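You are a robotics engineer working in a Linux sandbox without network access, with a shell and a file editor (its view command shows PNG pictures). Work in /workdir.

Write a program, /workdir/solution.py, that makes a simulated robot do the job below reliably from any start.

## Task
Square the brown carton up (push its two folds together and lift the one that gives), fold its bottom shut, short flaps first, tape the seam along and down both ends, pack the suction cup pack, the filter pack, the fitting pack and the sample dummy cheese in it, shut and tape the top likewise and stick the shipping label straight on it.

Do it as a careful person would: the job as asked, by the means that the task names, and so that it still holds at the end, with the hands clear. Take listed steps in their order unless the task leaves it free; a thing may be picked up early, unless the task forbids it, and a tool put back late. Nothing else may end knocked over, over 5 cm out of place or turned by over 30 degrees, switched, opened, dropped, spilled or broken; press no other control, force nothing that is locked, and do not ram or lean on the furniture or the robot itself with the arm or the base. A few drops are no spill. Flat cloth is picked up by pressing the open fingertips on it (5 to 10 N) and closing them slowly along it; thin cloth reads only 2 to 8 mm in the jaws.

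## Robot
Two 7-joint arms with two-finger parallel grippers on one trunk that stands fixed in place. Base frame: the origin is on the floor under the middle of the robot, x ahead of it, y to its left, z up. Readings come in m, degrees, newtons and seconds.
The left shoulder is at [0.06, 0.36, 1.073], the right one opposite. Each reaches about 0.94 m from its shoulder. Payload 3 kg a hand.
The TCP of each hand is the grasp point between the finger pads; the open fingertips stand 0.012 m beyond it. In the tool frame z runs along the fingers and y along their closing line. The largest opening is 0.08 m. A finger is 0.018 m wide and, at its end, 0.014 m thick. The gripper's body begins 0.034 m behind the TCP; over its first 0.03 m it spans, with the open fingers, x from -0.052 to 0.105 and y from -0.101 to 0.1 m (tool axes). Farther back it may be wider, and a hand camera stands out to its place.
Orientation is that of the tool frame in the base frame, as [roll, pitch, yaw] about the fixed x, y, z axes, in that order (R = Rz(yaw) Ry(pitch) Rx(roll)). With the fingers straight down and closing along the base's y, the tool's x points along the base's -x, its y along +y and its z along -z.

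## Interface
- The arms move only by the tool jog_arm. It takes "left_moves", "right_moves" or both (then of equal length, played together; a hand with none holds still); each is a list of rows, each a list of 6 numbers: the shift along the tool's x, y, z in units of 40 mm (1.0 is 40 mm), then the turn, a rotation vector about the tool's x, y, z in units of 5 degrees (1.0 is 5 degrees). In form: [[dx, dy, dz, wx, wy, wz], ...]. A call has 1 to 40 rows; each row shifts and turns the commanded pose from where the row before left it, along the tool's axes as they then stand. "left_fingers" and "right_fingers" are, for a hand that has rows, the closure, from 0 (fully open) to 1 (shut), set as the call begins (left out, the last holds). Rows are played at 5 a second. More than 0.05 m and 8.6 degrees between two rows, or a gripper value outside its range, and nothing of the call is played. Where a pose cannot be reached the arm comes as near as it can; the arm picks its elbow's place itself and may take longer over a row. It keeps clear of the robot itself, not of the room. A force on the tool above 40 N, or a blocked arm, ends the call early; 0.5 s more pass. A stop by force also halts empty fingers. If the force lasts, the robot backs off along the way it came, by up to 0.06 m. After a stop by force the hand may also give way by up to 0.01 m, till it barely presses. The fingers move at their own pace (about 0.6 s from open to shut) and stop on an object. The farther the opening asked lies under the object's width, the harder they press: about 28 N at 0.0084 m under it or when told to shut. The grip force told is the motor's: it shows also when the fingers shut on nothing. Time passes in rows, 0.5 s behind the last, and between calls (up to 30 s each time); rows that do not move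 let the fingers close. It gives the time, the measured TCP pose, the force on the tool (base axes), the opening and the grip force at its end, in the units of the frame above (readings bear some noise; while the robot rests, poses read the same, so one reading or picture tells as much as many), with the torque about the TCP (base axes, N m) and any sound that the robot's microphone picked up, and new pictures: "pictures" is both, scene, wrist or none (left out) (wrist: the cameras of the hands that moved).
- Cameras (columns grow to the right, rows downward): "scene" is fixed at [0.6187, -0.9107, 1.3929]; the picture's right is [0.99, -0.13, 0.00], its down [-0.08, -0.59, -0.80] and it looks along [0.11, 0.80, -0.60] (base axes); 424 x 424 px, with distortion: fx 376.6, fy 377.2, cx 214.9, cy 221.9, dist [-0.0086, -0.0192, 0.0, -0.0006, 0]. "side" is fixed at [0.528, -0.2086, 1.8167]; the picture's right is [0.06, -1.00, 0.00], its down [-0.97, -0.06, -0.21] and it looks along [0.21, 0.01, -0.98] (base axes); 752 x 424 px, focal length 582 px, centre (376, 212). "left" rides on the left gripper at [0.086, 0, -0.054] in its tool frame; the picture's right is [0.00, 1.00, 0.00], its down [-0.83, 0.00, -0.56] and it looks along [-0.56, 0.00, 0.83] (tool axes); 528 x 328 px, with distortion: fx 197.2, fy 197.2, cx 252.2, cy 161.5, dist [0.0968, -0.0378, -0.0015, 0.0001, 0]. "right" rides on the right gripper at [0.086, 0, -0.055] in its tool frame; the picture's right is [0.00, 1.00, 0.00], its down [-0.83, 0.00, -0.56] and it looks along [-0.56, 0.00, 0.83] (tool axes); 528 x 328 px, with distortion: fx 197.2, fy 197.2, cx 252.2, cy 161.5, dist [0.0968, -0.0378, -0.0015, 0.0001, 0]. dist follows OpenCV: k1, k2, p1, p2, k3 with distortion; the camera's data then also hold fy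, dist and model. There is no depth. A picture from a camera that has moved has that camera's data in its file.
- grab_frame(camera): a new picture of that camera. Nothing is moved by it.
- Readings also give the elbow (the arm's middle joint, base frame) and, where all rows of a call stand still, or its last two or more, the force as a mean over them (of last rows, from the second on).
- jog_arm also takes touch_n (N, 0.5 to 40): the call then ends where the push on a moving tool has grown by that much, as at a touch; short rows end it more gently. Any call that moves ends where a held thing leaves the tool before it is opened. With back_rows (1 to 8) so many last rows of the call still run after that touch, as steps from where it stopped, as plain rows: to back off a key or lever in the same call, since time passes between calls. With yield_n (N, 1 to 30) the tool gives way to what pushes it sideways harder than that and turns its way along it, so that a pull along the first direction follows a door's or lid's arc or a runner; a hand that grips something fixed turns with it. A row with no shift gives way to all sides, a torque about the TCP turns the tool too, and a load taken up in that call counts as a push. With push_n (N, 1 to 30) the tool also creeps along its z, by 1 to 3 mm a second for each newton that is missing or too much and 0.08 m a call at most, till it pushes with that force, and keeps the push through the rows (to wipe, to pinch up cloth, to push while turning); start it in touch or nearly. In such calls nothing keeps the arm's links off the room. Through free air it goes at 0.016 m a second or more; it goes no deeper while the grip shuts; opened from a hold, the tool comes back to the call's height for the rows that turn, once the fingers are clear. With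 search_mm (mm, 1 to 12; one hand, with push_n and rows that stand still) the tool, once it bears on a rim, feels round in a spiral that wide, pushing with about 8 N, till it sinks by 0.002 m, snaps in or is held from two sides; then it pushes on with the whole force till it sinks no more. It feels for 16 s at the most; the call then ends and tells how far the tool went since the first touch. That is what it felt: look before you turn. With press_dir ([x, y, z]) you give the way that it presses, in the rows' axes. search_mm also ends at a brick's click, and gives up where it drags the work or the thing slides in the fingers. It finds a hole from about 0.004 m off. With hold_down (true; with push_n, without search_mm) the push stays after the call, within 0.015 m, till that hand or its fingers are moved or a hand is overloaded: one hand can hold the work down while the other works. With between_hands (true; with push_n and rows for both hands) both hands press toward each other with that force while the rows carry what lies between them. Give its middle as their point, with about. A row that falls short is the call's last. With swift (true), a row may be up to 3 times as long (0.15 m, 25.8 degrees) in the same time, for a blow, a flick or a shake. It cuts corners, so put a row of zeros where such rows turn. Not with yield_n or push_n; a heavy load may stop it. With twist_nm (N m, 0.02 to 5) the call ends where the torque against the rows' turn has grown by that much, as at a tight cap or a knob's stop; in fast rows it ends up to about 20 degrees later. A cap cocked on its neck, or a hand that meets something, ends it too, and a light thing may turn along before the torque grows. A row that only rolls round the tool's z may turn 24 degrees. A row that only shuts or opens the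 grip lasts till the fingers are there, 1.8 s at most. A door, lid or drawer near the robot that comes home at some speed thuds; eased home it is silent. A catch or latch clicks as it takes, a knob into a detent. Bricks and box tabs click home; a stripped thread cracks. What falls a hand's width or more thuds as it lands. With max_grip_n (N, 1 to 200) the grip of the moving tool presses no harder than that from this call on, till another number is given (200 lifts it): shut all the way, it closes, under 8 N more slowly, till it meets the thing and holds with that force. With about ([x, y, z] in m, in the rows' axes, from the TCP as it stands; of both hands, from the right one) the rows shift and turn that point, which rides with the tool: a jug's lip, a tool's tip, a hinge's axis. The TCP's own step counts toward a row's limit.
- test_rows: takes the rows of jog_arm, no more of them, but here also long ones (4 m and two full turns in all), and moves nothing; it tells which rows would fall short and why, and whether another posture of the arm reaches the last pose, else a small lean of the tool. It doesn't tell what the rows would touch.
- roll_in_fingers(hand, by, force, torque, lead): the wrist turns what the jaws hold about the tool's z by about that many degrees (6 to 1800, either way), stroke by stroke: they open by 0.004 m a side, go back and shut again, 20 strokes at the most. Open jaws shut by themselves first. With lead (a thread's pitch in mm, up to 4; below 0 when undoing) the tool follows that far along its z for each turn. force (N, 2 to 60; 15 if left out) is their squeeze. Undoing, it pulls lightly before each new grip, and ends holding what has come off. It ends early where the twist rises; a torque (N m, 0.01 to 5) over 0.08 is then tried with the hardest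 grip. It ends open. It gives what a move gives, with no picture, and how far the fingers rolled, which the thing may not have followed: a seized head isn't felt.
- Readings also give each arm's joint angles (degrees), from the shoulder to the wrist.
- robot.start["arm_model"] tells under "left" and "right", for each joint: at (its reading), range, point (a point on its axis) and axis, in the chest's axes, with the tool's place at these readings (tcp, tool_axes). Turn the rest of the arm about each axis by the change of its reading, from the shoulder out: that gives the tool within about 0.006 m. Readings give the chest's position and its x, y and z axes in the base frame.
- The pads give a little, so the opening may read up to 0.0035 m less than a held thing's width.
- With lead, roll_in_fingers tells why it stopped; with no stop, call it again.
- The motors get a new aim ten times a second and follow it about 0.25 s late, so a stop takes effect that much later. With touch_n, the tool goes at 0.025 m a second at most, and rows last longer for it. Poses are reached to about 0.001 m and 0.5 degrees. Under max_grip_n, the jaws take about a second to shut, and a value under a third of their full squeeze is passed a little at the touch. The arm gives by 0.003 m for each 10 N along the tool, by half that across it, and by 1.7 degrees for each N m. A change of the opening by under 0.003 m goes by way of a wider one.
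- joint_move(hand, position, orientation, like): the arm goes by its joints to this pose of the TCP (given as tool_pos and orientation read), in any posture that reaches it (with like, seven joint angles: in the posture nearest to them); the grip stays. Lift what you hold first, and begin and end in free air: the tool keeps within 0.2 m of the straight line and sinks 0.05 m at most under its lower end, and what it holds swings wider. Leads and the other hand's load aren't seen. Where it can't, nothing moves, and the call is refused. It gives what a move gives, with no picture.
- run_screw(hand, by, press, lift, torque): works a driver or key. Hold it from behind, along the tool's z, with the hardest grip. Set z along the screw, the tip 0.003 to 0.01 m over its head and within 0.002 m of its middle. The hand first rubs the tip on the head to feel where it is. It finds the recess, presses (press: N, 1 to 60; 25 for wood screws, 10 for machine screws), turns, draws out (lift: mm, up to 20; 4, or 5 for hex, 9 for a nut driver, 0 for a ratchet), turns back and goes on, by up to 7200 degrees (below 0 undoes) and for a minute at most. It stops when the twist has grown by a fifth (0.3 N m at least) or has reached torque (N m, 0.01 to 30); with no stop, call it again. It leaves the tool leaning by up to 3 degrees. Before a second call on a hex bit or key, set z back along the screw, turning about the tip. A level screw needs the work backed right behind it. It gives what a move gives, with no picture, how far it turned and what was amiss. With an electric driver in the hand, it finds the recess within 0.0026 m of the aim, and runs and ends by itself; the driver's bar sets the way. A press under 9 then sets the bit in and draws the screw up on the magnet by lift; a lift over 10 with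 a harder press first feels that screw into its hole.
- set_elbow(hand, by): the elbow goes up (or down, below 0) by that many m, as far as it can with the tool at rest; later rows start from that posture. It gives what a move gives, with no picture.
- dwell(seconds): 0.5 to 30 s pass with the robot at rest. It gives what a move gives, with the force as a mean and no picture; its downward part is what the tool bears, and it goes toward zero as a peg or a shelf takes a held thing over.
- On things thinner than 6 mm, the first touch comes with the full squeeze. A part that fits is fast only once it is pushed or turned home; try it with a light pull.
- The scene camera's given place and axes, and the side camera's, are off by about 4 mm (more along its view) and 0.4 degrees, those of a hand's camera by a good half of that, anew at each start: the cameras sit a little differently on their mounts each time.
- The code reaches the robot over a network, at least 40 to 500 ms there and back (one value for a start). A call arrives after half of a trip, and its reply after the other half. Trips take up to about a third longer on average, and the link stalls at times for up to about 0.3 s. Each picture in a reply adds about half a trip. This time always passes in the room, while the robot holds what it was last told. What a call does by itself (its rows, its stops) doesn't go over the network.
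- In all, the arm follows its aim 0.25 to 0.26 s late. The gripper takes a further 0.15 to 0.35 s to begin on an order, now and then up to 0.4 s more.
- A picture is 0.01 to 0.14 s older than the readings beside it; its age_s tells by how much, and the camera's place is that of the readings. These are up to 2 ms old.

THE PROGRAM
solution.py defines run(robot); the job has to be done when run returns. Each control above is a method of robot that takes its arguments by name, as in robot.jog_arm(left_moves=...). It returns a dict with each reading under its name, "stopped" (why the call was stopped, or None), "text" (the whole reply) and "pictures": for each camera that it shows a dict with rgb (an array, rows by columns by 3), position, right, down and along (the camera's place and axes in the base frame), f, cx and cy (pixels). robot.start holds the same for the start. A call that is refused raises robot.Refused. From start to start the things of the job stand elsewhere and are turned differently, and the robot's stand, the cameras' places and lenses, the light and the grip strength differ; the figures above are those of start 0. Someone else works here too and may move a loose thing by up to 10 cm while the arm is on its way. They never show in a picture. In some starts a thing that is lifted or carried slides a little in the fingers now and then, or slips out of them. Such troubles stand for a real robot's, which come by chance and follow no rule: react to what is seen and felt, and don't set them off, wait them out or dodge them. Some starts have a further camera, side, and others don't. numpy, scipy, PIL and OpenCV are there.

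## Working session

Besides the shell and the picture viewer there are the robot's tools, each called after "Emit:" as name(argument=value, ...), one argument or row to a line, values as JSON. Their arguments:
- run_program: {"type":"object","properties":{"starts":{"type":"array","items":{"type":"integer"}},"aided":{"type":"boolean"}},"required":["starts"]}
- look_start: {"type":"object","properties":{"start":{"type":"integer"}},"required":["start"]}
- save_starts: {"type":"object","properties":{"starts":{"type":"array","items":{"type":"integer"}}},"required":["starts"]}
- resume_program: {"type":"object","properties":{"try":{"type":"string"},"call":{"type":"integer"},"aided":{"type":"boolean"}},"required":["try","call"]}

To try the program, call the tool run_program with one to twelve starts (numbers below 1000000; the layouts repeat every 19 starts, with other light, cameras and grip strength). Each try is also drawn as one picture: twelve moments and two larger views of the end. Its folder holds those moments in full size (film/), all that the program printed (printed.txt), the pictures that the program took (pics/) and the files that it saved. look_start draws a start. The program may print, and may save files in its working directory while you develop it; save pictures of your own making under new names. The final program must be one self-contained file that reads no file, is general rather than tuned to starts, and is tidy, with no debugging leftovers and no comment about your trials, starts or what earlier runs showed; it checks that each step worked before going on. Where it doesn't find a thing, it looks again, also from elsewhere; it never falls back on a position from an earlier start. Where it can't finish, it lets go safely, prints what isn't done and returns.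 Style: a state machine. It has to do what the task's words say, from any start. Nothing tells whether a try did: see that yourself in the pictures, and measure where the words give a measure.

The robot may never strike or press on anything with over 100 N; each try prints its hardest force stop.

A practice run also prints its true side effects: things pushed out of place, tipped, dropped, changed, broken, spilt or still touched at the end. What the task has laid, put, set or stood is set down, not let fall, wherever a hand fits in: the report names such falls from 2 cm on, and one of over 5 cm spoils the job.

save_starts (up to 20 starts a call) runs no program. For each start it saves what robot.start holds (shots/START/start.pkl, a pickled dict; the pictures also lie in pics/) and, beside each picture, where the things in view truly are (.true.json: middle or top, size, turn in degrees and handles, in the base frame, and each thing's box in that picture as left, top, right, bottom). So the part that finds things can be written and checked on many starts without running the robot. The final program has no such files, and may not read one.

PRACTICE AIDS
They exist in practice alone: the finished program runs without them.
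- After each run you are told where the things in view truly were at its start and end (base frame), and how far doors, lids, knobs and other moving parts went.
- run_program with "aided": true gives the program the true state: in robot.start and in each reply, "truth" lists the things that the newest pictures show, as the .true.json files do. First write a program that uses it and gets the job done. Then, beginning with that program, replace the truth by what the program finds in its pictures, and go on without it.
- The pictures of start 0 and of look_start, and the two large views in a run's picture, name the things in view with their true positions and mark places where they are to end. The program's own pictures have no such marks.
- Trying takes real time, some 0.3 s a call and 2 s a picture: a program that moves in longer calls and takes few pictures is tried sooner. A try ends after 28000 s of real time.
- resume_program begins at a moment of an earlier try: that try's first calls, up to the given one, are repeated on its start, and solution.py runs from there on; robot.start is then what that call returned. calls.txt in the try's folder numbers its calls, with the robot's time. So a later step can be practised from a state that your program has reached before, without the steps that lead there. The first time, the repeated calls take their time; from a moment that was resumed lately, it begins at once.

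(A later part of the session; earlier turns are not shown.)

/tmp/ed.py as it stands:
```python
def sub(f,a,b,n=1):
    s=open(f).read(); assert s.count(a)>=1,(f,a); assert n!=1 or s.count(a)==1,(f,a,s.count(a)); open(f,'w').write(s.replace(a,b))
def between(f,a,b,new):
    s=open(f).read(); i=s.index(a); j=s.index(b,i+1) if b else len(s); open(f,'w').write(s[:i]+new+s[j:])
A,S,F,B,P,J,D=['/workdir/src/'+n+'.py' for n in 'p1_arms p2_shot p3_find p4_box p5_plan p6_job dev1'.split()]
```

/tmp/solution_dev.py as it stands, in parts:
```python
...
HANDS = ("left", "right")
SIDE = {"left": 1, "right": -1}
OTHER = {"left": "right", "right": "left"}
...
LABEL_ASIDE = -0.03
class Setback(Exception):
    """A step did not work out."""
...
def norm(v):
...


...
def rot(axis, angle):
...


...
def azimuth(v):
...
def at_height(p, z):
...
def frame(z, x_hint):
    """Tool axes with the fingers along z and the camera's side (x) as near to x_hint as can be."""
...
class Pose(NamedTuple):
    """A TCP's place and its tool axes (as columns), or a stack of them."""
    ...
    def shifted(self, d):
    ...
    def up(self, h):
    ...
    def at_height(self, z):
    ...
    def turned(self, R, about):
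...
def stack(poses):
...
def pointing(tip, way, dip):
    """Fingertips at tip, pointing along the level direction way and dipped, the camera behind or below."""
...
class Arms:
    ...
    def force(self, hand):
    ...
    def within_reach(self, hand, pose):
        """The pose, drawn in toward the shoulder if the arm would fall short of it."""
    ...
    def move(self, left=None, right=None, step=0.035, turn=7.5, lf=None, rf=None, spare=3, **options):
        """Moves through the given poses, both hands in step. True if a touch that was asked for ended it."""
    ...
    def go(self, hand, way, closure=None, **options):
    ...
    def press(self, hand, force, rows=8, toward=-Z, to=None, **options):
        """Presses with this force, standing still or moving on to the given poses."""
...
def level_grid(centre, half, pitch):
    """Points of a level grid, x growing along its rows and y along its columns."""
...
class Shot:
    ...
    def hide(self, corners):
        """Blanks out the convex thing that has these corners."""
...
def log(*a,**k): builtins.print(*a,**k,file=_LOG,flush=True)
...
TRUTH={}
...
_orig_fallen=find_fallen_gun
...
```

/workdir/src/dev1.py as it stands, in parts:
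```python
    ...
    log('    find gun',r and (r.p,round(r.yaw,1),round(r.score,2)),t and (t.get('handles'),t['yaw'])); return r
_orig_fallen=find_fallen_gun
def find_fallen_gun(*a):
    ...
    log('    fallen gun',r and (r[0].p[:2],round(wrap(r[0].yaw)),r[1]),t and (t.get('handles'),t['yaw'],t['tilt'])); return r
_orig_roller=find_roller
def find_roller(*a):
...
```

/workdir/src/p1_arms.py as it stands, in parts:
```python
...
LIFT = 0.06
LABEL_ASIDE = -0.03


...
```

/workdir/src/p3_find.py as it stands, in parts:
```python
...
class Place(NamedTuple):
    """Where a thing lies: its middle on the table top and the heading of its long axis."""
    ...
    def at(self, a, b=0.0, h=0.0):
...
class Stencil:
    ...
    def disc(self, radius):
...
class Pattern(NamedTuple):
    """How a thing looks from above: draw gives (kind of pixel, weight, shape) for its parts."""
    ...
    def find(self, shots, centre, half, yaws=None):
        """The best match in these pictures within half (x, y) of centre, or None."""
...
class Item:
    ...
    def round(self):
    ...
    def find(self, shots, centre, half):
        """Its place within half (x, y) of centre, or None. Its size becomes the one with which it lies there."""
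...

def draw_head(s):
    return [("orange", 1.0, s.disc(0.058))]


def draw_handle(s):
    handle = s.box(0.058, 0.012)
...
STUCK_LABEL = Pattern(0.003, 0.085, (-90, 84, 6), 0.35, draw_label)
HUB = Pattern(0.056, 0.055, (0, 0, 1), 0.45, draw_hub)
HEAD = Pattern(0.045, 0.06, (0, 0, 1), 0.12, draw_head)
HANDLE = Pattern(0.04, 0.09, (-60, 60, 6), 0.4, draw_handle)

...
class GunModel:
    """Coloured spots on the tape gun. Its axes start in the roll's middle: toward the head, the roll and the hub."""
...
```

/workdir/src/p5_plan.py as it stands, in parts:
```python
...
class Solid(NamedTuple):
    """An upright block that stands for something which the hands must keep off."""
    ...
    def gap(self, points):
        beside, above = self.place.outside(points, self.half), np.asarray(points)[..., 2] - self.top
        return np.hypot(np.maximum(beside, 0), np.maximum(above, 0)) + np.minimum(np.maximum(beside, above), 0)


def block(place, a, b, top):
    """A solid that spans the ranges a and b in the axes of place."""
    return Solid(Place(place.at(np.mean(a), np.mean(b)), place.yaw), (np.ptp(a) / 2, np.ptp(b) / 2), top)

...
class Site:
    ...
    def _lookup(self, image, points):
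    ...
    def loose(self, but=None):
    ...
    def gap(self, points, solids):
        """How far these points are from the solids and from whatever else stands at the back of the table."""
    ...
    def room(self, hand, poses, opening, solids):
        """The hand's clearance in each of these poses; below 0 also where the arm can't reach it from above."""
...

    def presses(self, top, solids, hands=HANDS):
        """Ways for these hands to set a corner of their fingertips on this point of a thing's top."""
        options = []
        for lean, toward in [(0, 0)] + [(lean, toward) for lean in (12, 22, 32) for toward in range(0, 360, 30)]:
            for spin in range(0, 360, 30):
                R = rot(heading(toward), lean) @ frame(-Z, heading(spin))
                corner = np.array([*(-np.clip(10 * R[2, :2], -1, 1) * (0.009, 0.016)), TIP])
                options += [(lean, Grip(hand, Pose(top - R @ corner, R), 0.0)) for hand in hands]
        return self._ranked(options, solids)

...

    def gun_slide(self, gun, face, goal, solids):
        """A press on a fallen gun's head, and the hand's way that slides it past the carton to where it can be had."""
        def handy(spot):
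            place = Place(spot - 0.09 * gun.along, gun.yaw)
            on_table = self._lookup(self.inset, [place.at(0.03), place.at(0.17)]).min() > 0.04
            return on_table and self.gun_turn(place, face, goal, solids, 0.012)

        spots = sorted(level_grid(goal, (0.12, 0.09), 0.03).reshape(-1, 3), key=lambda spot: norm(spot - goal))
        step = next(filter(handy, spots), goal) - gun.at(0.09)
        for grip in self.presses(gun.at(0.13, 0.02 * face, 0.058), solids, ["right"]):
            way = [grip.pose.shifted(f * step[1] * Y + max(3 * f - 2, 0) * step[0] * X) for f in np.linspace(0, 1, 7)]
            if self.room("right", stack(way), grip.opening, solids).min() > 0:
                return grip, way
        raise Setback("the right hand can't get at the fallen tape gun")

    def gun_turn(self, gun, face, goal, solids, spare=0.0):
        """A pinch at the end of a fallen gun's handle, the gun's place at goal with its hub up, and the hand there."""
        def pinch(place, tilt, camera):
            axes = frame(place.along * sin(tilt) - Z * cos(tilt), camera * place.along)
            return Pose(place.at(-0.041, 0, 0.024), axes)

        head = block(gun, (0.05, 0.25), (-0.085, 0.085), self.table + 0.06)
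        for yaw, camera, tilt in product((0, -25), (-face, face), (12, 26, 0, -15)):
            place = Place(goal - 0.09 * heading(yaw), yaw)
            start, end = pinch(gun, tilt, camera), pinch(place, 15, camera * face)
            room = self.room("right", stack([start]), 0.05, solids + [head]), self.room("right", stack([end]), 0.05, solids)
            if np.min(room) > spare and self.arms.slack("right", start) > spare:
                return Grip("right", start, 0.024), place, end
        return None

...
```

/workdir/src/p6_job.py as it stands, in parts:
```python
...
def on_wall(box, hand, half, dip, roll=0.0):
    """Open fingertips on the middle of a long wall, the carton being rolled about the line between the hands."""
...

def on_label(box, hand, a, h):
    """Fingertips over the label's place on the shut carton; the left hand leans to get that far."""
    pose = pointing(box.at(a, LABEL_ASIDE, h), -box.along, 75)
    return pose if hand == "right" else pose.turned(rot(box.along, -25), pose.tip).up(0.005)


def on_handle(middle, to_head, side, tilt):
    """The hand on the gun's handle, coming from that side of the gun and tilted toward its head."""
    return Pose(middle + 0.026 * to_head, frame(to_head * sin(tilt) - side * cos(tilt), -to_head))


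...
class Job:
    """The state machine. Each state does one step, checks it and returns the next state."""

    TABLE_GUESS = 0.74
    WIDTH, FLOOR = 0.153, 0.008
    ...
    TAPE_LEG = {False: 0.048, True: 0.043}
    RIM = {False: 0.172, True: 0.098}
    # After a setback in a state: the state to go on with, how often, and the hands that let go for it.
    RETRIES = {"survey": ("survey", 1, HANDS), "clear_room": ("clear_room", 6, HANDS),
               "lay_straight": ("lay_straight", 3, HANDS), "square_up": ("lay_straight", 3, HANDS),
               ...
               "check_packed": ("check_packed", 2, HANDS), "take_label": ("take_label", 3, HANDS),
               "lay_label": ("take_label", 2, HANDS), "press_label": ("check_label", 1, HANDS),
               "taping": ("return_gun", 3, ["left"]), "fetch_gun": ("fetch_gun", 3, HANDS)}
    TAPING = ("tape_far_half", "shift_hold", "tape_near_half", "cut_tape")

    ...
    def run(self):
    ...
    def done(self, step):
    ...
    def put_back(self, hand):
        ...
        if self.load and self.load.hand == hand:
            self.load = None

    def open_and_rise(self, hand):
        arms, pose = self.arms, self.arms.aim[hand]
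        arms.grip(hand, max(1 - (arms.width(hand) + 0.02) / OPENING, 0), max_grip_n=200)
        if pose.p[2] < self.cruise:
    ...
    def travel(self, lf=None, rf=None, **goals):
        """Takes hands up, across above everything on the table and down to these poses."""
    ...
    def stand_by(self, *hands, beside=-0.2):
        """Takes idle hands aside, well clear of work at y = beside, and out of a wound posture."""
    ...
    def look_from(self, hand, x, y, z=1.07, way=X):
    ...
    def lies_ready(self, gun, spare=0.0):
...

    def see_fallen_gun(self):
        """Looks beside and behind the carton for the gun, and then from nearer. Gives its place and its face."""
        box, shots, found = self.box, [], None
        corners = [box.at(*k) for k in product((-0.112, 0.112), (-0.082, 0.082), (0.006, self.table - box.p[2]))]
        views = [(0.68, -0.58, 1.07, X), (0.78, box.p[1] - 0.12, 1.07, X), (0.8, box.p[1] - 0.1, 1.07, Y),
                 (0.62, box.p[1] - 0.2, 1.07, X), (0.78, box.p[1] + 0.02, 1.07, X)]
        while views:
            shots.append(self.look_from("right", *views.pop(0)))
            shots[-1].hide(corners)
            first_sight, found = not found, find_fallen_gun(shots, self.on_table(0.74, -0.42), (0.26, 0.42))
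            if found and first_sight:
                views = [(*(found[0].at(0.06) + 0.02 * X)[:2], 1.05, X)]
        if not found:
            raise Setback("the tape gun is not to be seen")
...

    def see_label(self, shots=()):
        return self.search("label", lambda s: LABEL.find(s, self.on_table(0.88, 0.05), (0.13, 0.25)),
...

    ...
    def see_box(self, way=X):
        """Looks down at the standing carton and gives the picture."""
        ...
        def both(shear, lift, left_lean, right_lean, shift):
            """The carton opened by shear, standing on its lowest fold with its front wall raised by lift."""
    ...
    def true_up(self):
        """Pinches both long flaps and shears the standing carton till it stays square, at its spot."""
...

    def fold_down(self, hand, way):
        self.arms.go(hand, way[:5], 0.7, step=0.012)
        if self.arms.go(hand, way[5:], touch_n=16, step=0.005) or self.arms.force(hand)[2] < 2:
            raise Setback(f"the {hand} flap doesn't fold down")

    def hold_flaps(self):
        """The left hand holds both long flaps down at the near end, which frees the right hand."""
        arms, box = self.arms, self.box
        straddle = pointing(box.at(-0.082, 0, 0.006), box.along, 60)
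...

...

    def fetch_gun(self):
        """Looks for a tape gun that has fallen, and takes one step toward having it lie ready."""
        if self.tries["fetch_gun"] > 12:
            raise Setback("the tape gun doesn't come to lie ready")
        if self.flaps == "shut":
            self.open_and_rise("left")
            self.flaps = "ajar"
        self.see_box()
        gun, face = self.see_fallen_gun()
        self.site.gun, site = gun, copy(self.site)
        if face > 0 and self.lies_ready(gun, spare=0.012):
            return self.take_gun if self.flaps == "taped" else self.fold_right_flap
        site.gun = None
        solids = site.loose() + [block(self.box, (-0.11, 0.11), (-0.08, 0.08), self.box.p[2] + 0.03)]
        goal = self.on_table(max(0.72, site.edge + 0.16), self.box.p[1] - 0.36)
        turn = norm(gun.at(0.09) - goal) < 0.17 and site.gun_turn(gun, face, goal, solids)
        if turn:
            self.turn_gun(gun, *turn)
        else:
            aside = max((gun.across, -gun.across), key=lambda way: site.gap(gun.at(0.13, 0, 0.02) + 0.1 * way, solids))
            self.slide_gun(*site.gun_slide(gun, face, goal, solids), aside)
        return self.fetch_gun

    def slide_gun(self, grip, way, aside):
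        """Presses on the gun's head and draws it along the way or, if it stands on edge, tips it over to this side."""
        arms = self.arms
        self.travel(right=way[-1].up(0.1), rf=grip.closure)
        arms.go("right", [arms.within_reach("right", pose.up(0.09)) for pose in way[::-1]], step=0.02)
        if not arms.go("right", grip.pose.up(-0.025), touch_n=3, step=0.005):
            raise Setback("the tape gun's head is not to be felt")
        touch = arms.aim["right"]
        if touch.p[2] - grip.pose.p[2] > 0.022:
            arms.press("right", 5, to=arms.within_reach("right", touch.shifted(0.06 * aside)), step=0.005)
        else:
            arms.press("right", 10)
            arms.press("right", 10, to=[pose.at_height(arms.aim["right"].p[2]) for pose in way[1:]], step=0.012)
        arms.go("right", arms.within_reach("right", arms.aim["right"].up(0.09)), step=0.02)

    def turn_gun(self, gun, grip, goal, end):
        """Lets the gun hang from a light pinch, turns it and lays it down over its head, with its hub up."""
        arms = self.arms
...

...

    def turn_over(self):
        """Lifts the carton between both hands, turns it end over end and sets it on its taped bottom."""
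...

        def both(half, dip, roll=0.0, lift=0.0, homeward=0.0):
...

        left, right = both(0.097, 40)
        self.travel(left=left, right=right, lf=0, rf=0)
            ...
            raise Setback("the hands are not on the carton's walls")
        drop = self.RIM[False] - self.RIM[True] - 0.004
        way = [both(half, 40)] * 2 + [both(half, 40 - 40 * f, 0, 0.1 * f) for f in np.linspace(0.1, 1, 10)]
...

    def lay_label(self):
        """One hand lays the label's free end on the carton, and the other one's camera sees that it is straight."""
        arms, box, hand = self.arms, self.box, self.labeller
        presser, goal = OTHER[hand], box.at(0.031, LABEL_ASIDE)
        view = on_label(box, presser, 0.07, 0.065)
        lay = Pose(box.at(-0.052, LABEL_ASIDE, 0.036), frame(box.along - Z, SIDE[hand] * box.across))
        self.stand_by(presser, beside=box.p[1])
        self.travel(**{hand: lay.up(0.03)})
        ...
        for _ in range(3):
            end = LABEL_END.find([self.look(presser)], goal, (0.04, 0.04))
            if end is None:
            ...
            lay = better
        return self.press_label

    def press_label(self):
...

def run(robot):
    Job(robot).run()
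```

```bash
cd /workdir && python3 - <<'E'
exec(open('/tmp/ed.py').read())
sub(F,'''def draw_head(s):
    return [("orange", 1.0, s.disc(0.058))]


''','')
sub(F,'HEAD = Pattern(0.045, 0.06, (0, 0, 1), 0.12, draw_head)\n','')
between(D,'_orig_fallen=','_orig_roller=','''_orig_fallen=GunModel.find
def _fallen(m,*a):
    r=_orig_fallen(m,*a); t=TRUTH.get('blue tape gun')
    log('    fallen gun',r and ('roll',r.p.round(3),'handle',(r.p+r.R@m.HANDLE).round(3),round(azimuth(r.R[:,0])),round(r.R[2,2])),t and (t.get('handles'),t['yaw'],t['tilt'])); return r
GunModel.find=_fallen
''')
sub(P,'''    def presses(self, top, solids, hands=HANDS):
        """Ways for these hands to set a corner of their fingertips on this point of a thing's top."""
        options = []
        for lean, toward in [(0, 0)] + [(lean, toward) for lean in (12, 22, 32) for toward in range(0, 360, 30)]:''','''    def presses(self, top, solids, hands=HANDS, leans=(12, 22, 32)):
        """Ways for these hands to set a corner of their fingertips on this point of a thing's top."""
        options = []
        for lean, toward in [(0, 0), *product(leans, range(0, 360, 30))]:''')
between(P,'    def gun_slide(','    def gun_turn(','''    def gun_push(self, pose, gun, face, goal, solids):
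        """A press on a fallen gun, and the hand's way that tips it off its edge or slides it into the open; or None."""
        def handy(spot):
            place = Place(spot - 0.09 * gun.along, gun.yaw)
            on_table = self._lookup(self.inset, [place.at(0.03), place.at(0.17)]).min() > 0.04
            return on_table and self.gun_turn(place, face or 1, goal, solids, 0.012)

        def room_to_fall(way):
            spot = at_height(pose.p + 0.1 * way, self.table)
            return min(self.gap(spot, solids), self._lookup(self.inset, spot), 0.05) - 0.05 * norm(spot - goal)

        spots = sorted(level_grid(goal, (0.12, 0.09), 0.03).reshape(-1, 3), key=lambda spot: norm(spot - goal))
        step = next(filter(handy, spots), goal) - gun.at(0.09)
        slide = [f * step[1] * Y + max(3 * f - 2, 0) * step[0] * X for f in np.linspace(0, 1, 7)]
        tip = np.outer(np.linspace(0, 0.1, 7), max((-pose.R[:, 2], pose.R[:, 2]), key=room_to_fall))
        roll, roller = pose.p - 0.007 * abs(face) * pose.R[:, 1], pose.p + pose.R @ GunModel.ROLLER
        options = [(roll + 0.03 * Z, slide), (roller + 0.03 * Z, slide)]
        for top, shifts in options if face else [(roll + 0.054 * Z, tip), (roller + 0.012 * Z, slide)]:
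            for grip in self.presses(top, solids, ["right"], (12, 22, 32, 44)):
                way = [grip.pose.shifted(shift) for shift in shifts]
                if self.room("right", stack(way), grip.opening, solids).min() > 0:
                    return grip, way
        return None

''')
sub(P,'''        return np.hypot(np.maximum(beside, 0), np.maximum(above, 0)) + np.minimum(np.maximum(beside, above), 0)
''','''        return np.hypot(np.maximum(beside, 0), np.maximum(above, 0)) + np.minimum(np.maximum(beside, above), 0)

    def corners(self, floor):
        spans = [(-half, half) for half in self.half]
        return [at_height(self.place.at(a, b), z) for a, b, z in product(*spans, (floor, self.top))]
''')
between(J,'    def see_fallen_gun(','    def see_label(','''    def see_fallen_gun(self):
        """Looks behind and beside the carton for the gun, and gives its pose."""
        y, shots = self.box.p[1], []
        for view in ((0.78, y + 0.02), (0.8, y - 0.1, 1.07, Y), (0.78, y - 0.12), (0.62, y - 0.2), (0.68, -0.58)):
            shots.append(self.look_from("right", *view))
            for solid in [Solid(self.box, (0.112, 0.082), self.box.p[2] + 0.006), *self.site.loose()]:
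                shots[-1].hide(solid.corners(self.table))
        pose = GunModel().find(shots, self.on_table(0.76, -0.42), (0.26, 0.42))
        if pose is None:
            raise Setback("the tape gun is not to be seen")
        return pose

''')
between(J,'    def fetch_gun(','    def turn_gun(','''    def fetch_gun(self):
        """Looks for a tape gun that has fallen, and takes one step toward having it lie ready."""
        if self.tries["fetch_gun"] > 14:
            raise Setback("the tape gun doesn't come to lie ready")
        if self.flaps == "shut":
            self.open_and_rise("left")
            self.flaps = "ajar"
        self.see_box()
        pose, box, site = self.see_fallen_gun(), self.box, copy(self.site)
        gun = Place(at_height(pose.p + pose.R @ GunModel.HANDLE, self.table), azimuth(pose.R[:, 0]))
        face, drawn_in = round(pose.R[2, 2]), box.p[0] < self.spot.p[0] - 0.03
        self.site.gun, site.gun = gun, None
        if face > 0 and self.lies_ready(gun, spare=0.012):
            if drawn_in:
                return self.shift_box(self.spot.p)
            return self.take_gun if self.flaps == "taped" else self.fold_right_flap
        solids = site.loose() + [Solid(box, (0.11, 0.08), box.p[2] + 0.03)]
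        goal = self.on_table(max(0.72, site.edge + 0.16), box.p[1] - 0.36)
        turn = face and norm(gun.at(0.09) - goal) < 0.17 and site.gun_turn(gun, face, goal, solids)
        if turn:
            return self.turn_gun(gun, *turn)
        push = site.gun_push(pose, gun, face, goal, solids)
        if push:
            return self.push_gun(*push, 10 if face else 6)
        if drawn_in:
            raise Setback("the right hand can't get at the fallen tape gun")
        return self.shift_box(self.spot.at(-0.06))

    def shift_box(self, spot):
        """Slides the carton between both hands, away from a gun behind it or back again."""
        half, goal = self.squeeze(45), Place(at_height(spot, self.box.p[2]), 0.0)
        way = [(self.box, half), (goal, half), (goal, 0.1)]
        self.arms.move(*([on_wall(place, hand, span, 45) for place, span in way] for hand in HANDS), step=0.008)
        self.box = goal
        self.stand_by(*HANDS)
        return self.fetch_gun

    def push_gun(self, grip, way, force):
        """Presses on the gun's head and draws it along the way."""
        arms = self.arms
        self.travel(right=way[-1].up(0.09), rf=grip.closure)
        arms.go("right", [arms.within_reach("right", pose.up(0.09)) for pose in way[::-1]], step=0.02)
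        if not arms.go("right", grip.pose.up(-0.025), touch_n=3, step=0.005):
            raise Setback("the tape gun's head is not to be felt")
        arms.press("right", force)
        way = [pose.at_height(arms.aim["right"].p[2]) for pose in way[1:]]
        arms.press("right", force, to=way, step=0.001 * force)
        arms.go("right", arms.within_reach("right", arms.aim["right"].up(0.09)), step=0.02)
        return self.fetch_gun

''')
sub(J,'''        self.load = None
        arms.go("right", arms.aim["right"].up(0.1), step=0.025)

    def check_tape''','''        self.load = None
        arms.go("right", arms.aim["right"].up(0.1), step=0.025)
        return self.fetch_gun

    def check_tape''')
sub(J,'''    def turn_over(self):''','''    def squeeze(self, dip):
        """Brings both hands against the carton's long walls, and gives half the span at which they hold it."""
        arms, box = self.arms, self.box
        self.travel(**{hand: on_wall(box, hand, 0.097, dip) for hand in HANDS}, lf=0, rf=0)
        if not arms.move(*(on_wall(box, hand, 0.07, dip) for hand in HANDS), touch_n=5, step=0.004):
            raise Setback("the carton is not between the hands")
        spans = [SIDE[hand] * (arms.pose(hand).p - on_wall(box, hand, 0, dip).p) @ box.across for hand in HANDS]
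        if abs(np.mean(spans) - 0.079) > 0.005:
            raise Setback("the hands are not on the carton's walls")
        return np.mean(spans) - 0.0025

    def turn_over(self):''')
between(J,'        left, right = both(0.097, 40)','        drop = self.RIM','        half = self.squeeze(40)\n')
sub(J,'''        half = self.squeeze(40)
        drop = self.RIM[False] - self.RIM[True] - 0.004
''','''        half, drop = self.squeeze(40), self.RIM[False] - self.RIM[True] - 0.004
''')
between(J,'    def fold_down(','    def hold_flaps(','''    def fold_down(self, hand, way):
        arms = self.arms
        arms.go(hand, way[:5], 0.7, step=0.012)
        arms.go(hand, way[5:], touch_n=16, step=0.005)
        if norm(arms.pose(hand).p - way[-1].p) > 0.009 or arms.force(hand)[2] < 2:
            raise Setback(f"the {hand} flap doesn't fold down")

''')
# label
between(J,'def on_label(','def on_handle(','''def on_label(label, hand, a, h):
    """Fingertips over a label on the shut carton; the left hand leans to get that far."""
    pose = pointing(label.at(a, 0, h), -label.along, 75)
    return pose if hand == "right" else pose.turned(rot(label.along, -25), pose.tip).up(0.005)


''')
sub(J,'''        presser, goal = OTHER[hand], box.at(0.031, LABEL_ASIDE)
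        view = on_label(box, presser, 0.07, 0.065)
        lay = Pose(box.at(-0.052, LABEL_ASIDE, 0.036), frame(box.along - Z, SIDE[hand] * box.across))
''','''        presser, label = OTHER[hand], self.label_place()
        view, goal = on_label(label, presser, 0.07, 0.065), label.at(0.031)
        lay = Pose(label.at(-0.052, 0, 0.036), frame(box.along - Z, SIDE[hand] * box.across))
''')
sub(J,'goal, (0.04, 0.04))','goal, (0.009, 0.04))')
sub(J,'''    def lay_label(self):''','''    def label_place(self):
        """Where the label belongs: on the right half of the top, lengthwise."""
        return Place(self.box.at(0, -0.03), self.box.yaw)

    def lay_label(self):''')
sub(A,'LABEL_ASIDE = -0.03\n','')
between(J,'        return self.press_label\n','def run(robot)','''        return self.pin_label

    def pin_label(self):
        """The free hand presses the label's end on, and the other one lets go."""
        arms, box, hand, label = self.arms, self.box, self.labeller, self.label_place()
        presser, lay = OTHER[hand], arms.aim[hand]
        arms.go(presser, on_label(label, presser, 0.042, 0.025), self.DAB_CLOSURE[presser], step=0.015)
        if not arms.go(presser, on_label(label, presser, 0.042, -0.01), touch_n=6, step=0.004):
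            raise Setback("the carton's top is not to be felt")
        arms.press(presser, 8, rows=5, hold_down=True)
        arms.grip(hand, 0.85)
        arms.go(hand, lay.shifted(-0.04 * box.along), step=0.005)
        arms.go(hand, lay.shifted(-0.05 * box.along + 0.03 * Z + 0.25 * SIDE[hand] * box.across))
        self.stand_by(hand, beside=box.p[1])
        arms.true_up(presser)
        arms.go(presser, arms.aim[presser].up(0.04), step=0.015)
        return self.press_label

    def press_label(self):
        """Looks where the label has come to lie and presses it on along its length."""
        arms, hand = self.arms, OTHER[self.labeller]
        label = STUCK_LABEL.find([self.see_box()], self.box.p, (0.08, 0.06)) or self.label_place()
        self.stand_by(self.labeller, beside=self.box.p[1])
        self.travel(**{hand: on_label(label, hand, 0.042, 0.035), hand[0] + "f": self.DAB_CLOSURE[hand]})
        for a in (0.042, 0, -0.04):
            arms.go(hand, on_label(label, hand, a, 0.014), step=0.015)
            if not arms.go(hand, on_label(label, hand, a, -0.012), touch_n=8, step=0.003):
                raise Setback("the label is not to be felt")
            arms.go(hand, arms.aim[hand].up(0.025), step=0.012)
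        return self.check_label

    def check_label(self):
        label = STUCK_LABEL.find([self.see_box()], self.box.p, (0.08, 0.06))
        self.stand_by(*HANDS, beside=self.box.p[1])
        if not label or abs(label.yaw - self.box.yaw) > 6:
            raise Setback("the label is not to be seen straight on the carton")
        self.done("stick the label on")
        return None


''')
sub(J,'''"press_label": ("check_label", 1, HANDS),
               "taping"''','''"pin_label": ("press_label", 1, HANDS),
               "press_label": ("press_label", 1, HANDS), "taping"''')
sub(J,'''"taping": ("return_gun", 3, ["left"]), "fetch_gun"''','''"taping": ("return_gun", 3, ["left"]),
               "fetch_gun"''')
sub(J,'''    RIM = {False: 0.172, True: 0.098}
''','''    RIM = {False: 0.172, True: 0.098}
    DAB_CLOSURE = {"left": 0.95, "right": 0.6}
''')
E
grep -n "LABEL_ASIDE\|partial" src/*.py; sed -n '/def label_grip/,$p' src/p5_plan.py; grep -h -A7 "STATE press_label" runs/063_start124/log.txt runs/063_start125/log.txt | cut -c1-150;  grep -h -B9 "STATE check_label" runs/063_start124/log.txt runs/063_start125/log.txt | cut -c1-150
```

```text
src/p1_arms.py:9:from functools import partial
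src/p3_find.py:129:        super().__init__(name, size, depth, 0.006, partial(draw_pack, size, tint))
    def label_grip(self, hand):
        """The pose that pinches the label's overhanging edge from the front."""
        way = self.label.along
        return Pose(self.label.at(-0.054, 0, 0.084), frame(way * cos(38) - Z * sin(38), SIDE[hand] * self.label.across))

    def label_plan(self, box, spare):
        """The hand that fetches the label, and where the shut carton must stand so that both hands get at it."""
        for shift in np.arange(0, 0.34, 0.02):
            moved = Place(box.p + shift * Y, box.yaw)
            solid = block(moved, (-0.11, 0.11), (-0.08, 0.08), box.p[2] + 0.003)
            for hand in HANDS:
                pose, presser = self.label_grip(hand), OTHER[hand]
                way = stack([pose, pose.shifted(-0.04 * self.label.along), pose.up(0.06)])
                if (self.arms.slack(hand, way).min() > 0.003 and solid.gap(hand_points(way, 0.04)).min() > 0.008
                        and self.arms.slack(presser, on_label(moved, presser, 0.042, 0.025)) > spare):
                    return hand, moved
        raise Setback("no hand can get at the label")
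STATE press_label_top call 392 t=960 06:34:55
# 393 press_label:2130 t=962 L[0.739 0.018 0.879] F[0.1 -0.2 -0.6] w0.0029 g0 q[-10 75 62 58 -31 74 -152]
# 394 press_label:2131 t=964 L[0.739 0.019 0.859] F[0.6 -1.2 2.8] w0.0031 g0 q[-9 76 60 58 -31 73 -153] STOP touch
# 395 press_label:2133 t=966 L[0.738 0.019 0.858] F[-3.0 0.7 7.7] w0.0028 g0 q[-9 76 60 58 -31 73 -153]
# 396 press_label:2134 t=967 R[0.639 0.017 0.872] F[0.3 0.3 0.2] w0.0119 g0 q[82 49 -51 117 -10 -3 -25]
# 397 press_label:2135 t=970 R[0.598 0.017 0.873] F[0.0 0.3 -1.0] w0.0119 g0 q[90 48 -55 124 -9 -6 -23]
# 398 press_label:2136 t=972 R[0.584 -0.231 0.904] F[0.5 0.7 -1.0] w0.0119 g0 q[78 36 -66 149 -22 -32 -36]
# 399 travel:1256 t=976 R[0.664 -0.600 1.084] F[0.0 1.1 0.9] w0.0119 g0 q[130 -35 -137 74 -26 95 -8]
--
STATE press_label_top call 381 t=1048 06:35:40
# 382 press_label:2130 t=1051 R[0.742 -0.241 0.875] F[0.6 -0.1 0.2] w0.0314 g0 q[-8 50 25 73 -17 75 -162]
# 383 press_label:2131 t=1054 R[0.742 -0.242 0.854] F[-1.6 -0.3 -0.1] w0.0314 g0 q[-8 52 25 74 -17 73 -162] STOP touch
# 384 press_label:2133 t=1055 R[0.742 -0.241 0.854] F[-4.3 -1.0 8.4] w0.0315 g0 q[-8 52 25 73 -17 73 -162]
# 385 press_label:2134 t=1057 L[0.644 -0.242 0.874] F[-0.4 0.1 -0.7] w0.0124 g0 q[58 59 -13 67 -46 34 -3]
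# 386 press_label:2135 t=1060 L[0.605 -0.242 0.875] F[0.5 -0.7 -0.2] w0.0124 g0 q[62 54 -15 76 -49 32 3]
# 387 press_label:2136 t=1062 L[0.593 0.005 0.904] F[-0.2 0.4 0.0] w0.0124 g0 q[67 28 -37 119 -84 10 29]
# 388 travel:1256 t=1067 L[0.664 0.182 1.083] F[-0.5 0.4 -0.4] w0.0124 g0 q[36 26 -27 81 14 91 9]
# 399 travel:1256 t=976 R[0.664 -0.600 1.084] F[0.0 1.1 0.9] w0.0119 g0 q[130 -35 -137 74 -26 95 -8]
# 400 stand_by:1276 t=981 R[0.663 -0.600 1.081] F[-0.3 -0.3 0.2] w0.0119 g0 q[-12 29 -12 75 -0 91 -22]
# 401 press_label:2140 t=982 L[0.738 0.019 0.865] F[-0.2 -0.1 -0.3] w0.0030 g0 q[-10 76 61 58 -31 73 -153]
# 402 press_label:2141 t=984 L[0.738 0.019 0.859] F[0.1 0.1 3.7] w0.0032 g0 q[-10 76 60 58 -31 72 -153] STOP touch
# 403 press_label:2140 t=986 L[0.695 0.019 0.866] F[-1.1 0.2 -0.5] w0.0032 g0 q[-18 69 62 77 -31 64 -148]
# 404 press_label:2141 t=987 L[0.696 0.018 0.859] F[0.1 0.5 2.1] w0.0029 g0 q[-17 70 61 77 -31 64 -148] STOP touch
# 405 press_label:2140 t=989 L[0.656 0.022 0.868] F[-0.9 0.8 0.2] w0.0031 g0 q[-23 66 63 89 -31 59 -146]
# 406 press_label:2141 t=991 L[0.655 0.021 0.859] F[0.5 -0.7 2.6] w0.0028 g0 q[-23 66 62 89 -31 58 -146] STOP touch
# 407 press_label:2142 t=992 L[0.655 0.019 0.888] F[-0.6 0.2 -1.0] w0.0029 g0 q[-24 64 64 89 -30 60 -145]
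STATE check_label_top call 407 t=992 06:36:08
--
# 387 press_label:2136 t=1062 L[0.593 0.005 0.904] F[-0.2 0.4 0.0] w0.0124 g0 q[67 28 -37 119 -84 10 29]
# 388 travel:1256 t=1067 L[0.664 0.182 1.083] F[-0.5 0.4 -0.4] w0.0124 g0 q[36 26 -27 81 14 91 9]
# 389 press_label:2140 t=1068 R[0.741 -0.240 0.861] F[-0.7 -0.1 0.8] w0.0317 g0 q[-8 52 25 74 -17 74 -162]
# 390 press_label:2141 t=1070 R[0.741 -0.241 0.855] F[-0.1 0.6 0.2] w0.0318 g0 q[-8 52 25 74 -18 73 -162] STOP touch
# 391 press_label:2140 t=1072 R[0.699 -0.243 0.864] F[0.4 0.7 -0.1] w0.0317 g0 q[-11 43 26 89 -16 67 -160]
# 392 press_label:2141 t=1074 R[0.700 -0.242 0.854] F[0.4 -0.5 0.0] w0.0318 g0 q[-11 44 26 88 -17 67 -160] STOP touch
# 393 press_label:2140 t=1076 R[0.660 -0.242 0.864] F[0.1 0.1 0.6] w0.0317 g0 q[-14 37 28 99 -15 63 -160]
# 394 press_label:2141 t=1078 R[0.660 -0.242 0.854] F[-0.1 -0.1 -0.8] w0.0318 g0 q[-14 38 28 100 -16 62 -160] STOP touch
# 395 press_label:2142 t=1080 R[0.659 -0.243 0.885] F[1.2 -0.4 -0.7] w0.0317 g0 q[-15 35 29 100 -14 65 -160]
STATE check_label_top call 395 t=1080 06:36:53
```

```bash
cd /workdir && ls && wc -l src/* && cat /tmp/ed.py && grep -n "on_label\|label_place\|STUCK_LABEL\|LABEL_END\|DAB_CLOSURE" src/*.py
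```

```text
__pycache__
build.py
camu.py
e0.py
e1.py
exp_square.py
k1.py
kin.py
l.sh
layouts.py
lg.sh
lib0.py
mont.py
pics
runs
shots
solution.py
src
src_bak_0200
src_bak_0300
src_bak_0330
src_bak_0410
src_bak_0510
src_bak_0610
src_bak_2330
start0
v
vt.py
    48 src/dev0.py
   114 src/dev1.py
   267 src/p1_arms.py
   130 src/p2_shot.py
   311 src/p3_find.py
    62 src/p4_box.py
   367 src/p5_plan.py
  1104 src/p6_job.py
    23 src/t1.py
  2426 total
def sub(f,a,b,n=1):
    s=open(f).read(); assert s.count(a)>=1,(f,a); assert n!=1 or s.count(a)==1,(f,a,s.count(a)); open(f,'w').write(s.replace(a,b))
def between(f,a,b,new):
    s=open(f).read(); i=s.index(a); j=s.index(b,i+1) if b else len(s); open(f,'w').write(s[:i]+new+s[j:])
A,S,F,B,P,J,D=['/workdir/src/'+n+'.py' for n in 'p1_arms p2_shot p3_find p4_box p5_plan p6_job dev1'.split()]
src/dev1.py:7:    name={id(i.pattern):i.name for i in ITEMS}.get(id(self)) or {id(FLAT_CARTON):'brown carton',id(LABEL):'shipping label',id(STUCK_LABEL):'shipping label',id(LABEL_END):'label end'}.get(id(self))
src/p3_find.py:225:LABEL_END = Pattern(0.008, 0.065, (-32, 32, 4), 0.33, draw_label_end)
src/p3_find.py:226:STUCK_LABEL = Pattern(0.003, 0.085, (-90, 84, 6), 0.35, draw_label)
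src/p5_plan.py:365:                        and self.arms.slack(presser, on_label(moved, presser, 0.042, 0.025)) > spare):
src/p6_job.py:44:def on_label(label, hand, a, h):
src/p6_job.py:76:    DAB_CLOSURE = {"left": 0.95, "right": 0.6}
src/p6_job.py:1037:    def label_place(self):
src/p6_job.py:1044:        presser, label = OTHER[hand], self.label_place()
src/p6_job.py:1045:        view, goal = on_label(label, presser, 0.07, 0.065), label.at(0.031)
src/p6_job.py:1052:            end = LABEL_END.find([self.look(presser)], goal, (0.009, 0.04))
src/p6_job.py:1067:        arms, box, hand, label = self.arms, self.box, self.labeller, self.label_place()
src/p6_job.py:1069:        arms.go(presser, on_label(label, presser, 0.042, 0.025), self.DAB_CLOSURE[presser], step=0.015)
src/p6_job.py:1070:        if not arms.go(presser, on_label(label, presser, 0.042, -0.01), touch_n=6, step=0.004):
src/p6_job.py:1084:        label = STUCK_LABEL.find([self.see_box()], self.box.p, (0.08, 0.06)) or self.label_place()
src/p6_job.py:1086:        self.travel(**{hand: on_label(label, hand, 0.042, 0.035), hand[0] + "f": self.DAB_CLOSURE[hand]})
src/p6_job.py:1088:            arms.go(hand, on_label(label, hand, a, 0.014), step=0.015)
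src/p6_job.py:1089:            if not arms.go(hand, on_label(label, hand, a, -0.012), touch_n=8, step=0.003):
src/p6_job.py:1095:        label = STUCK_LABEL.find([self.see_box()], self.box.p, (0.08, 0.06))
```

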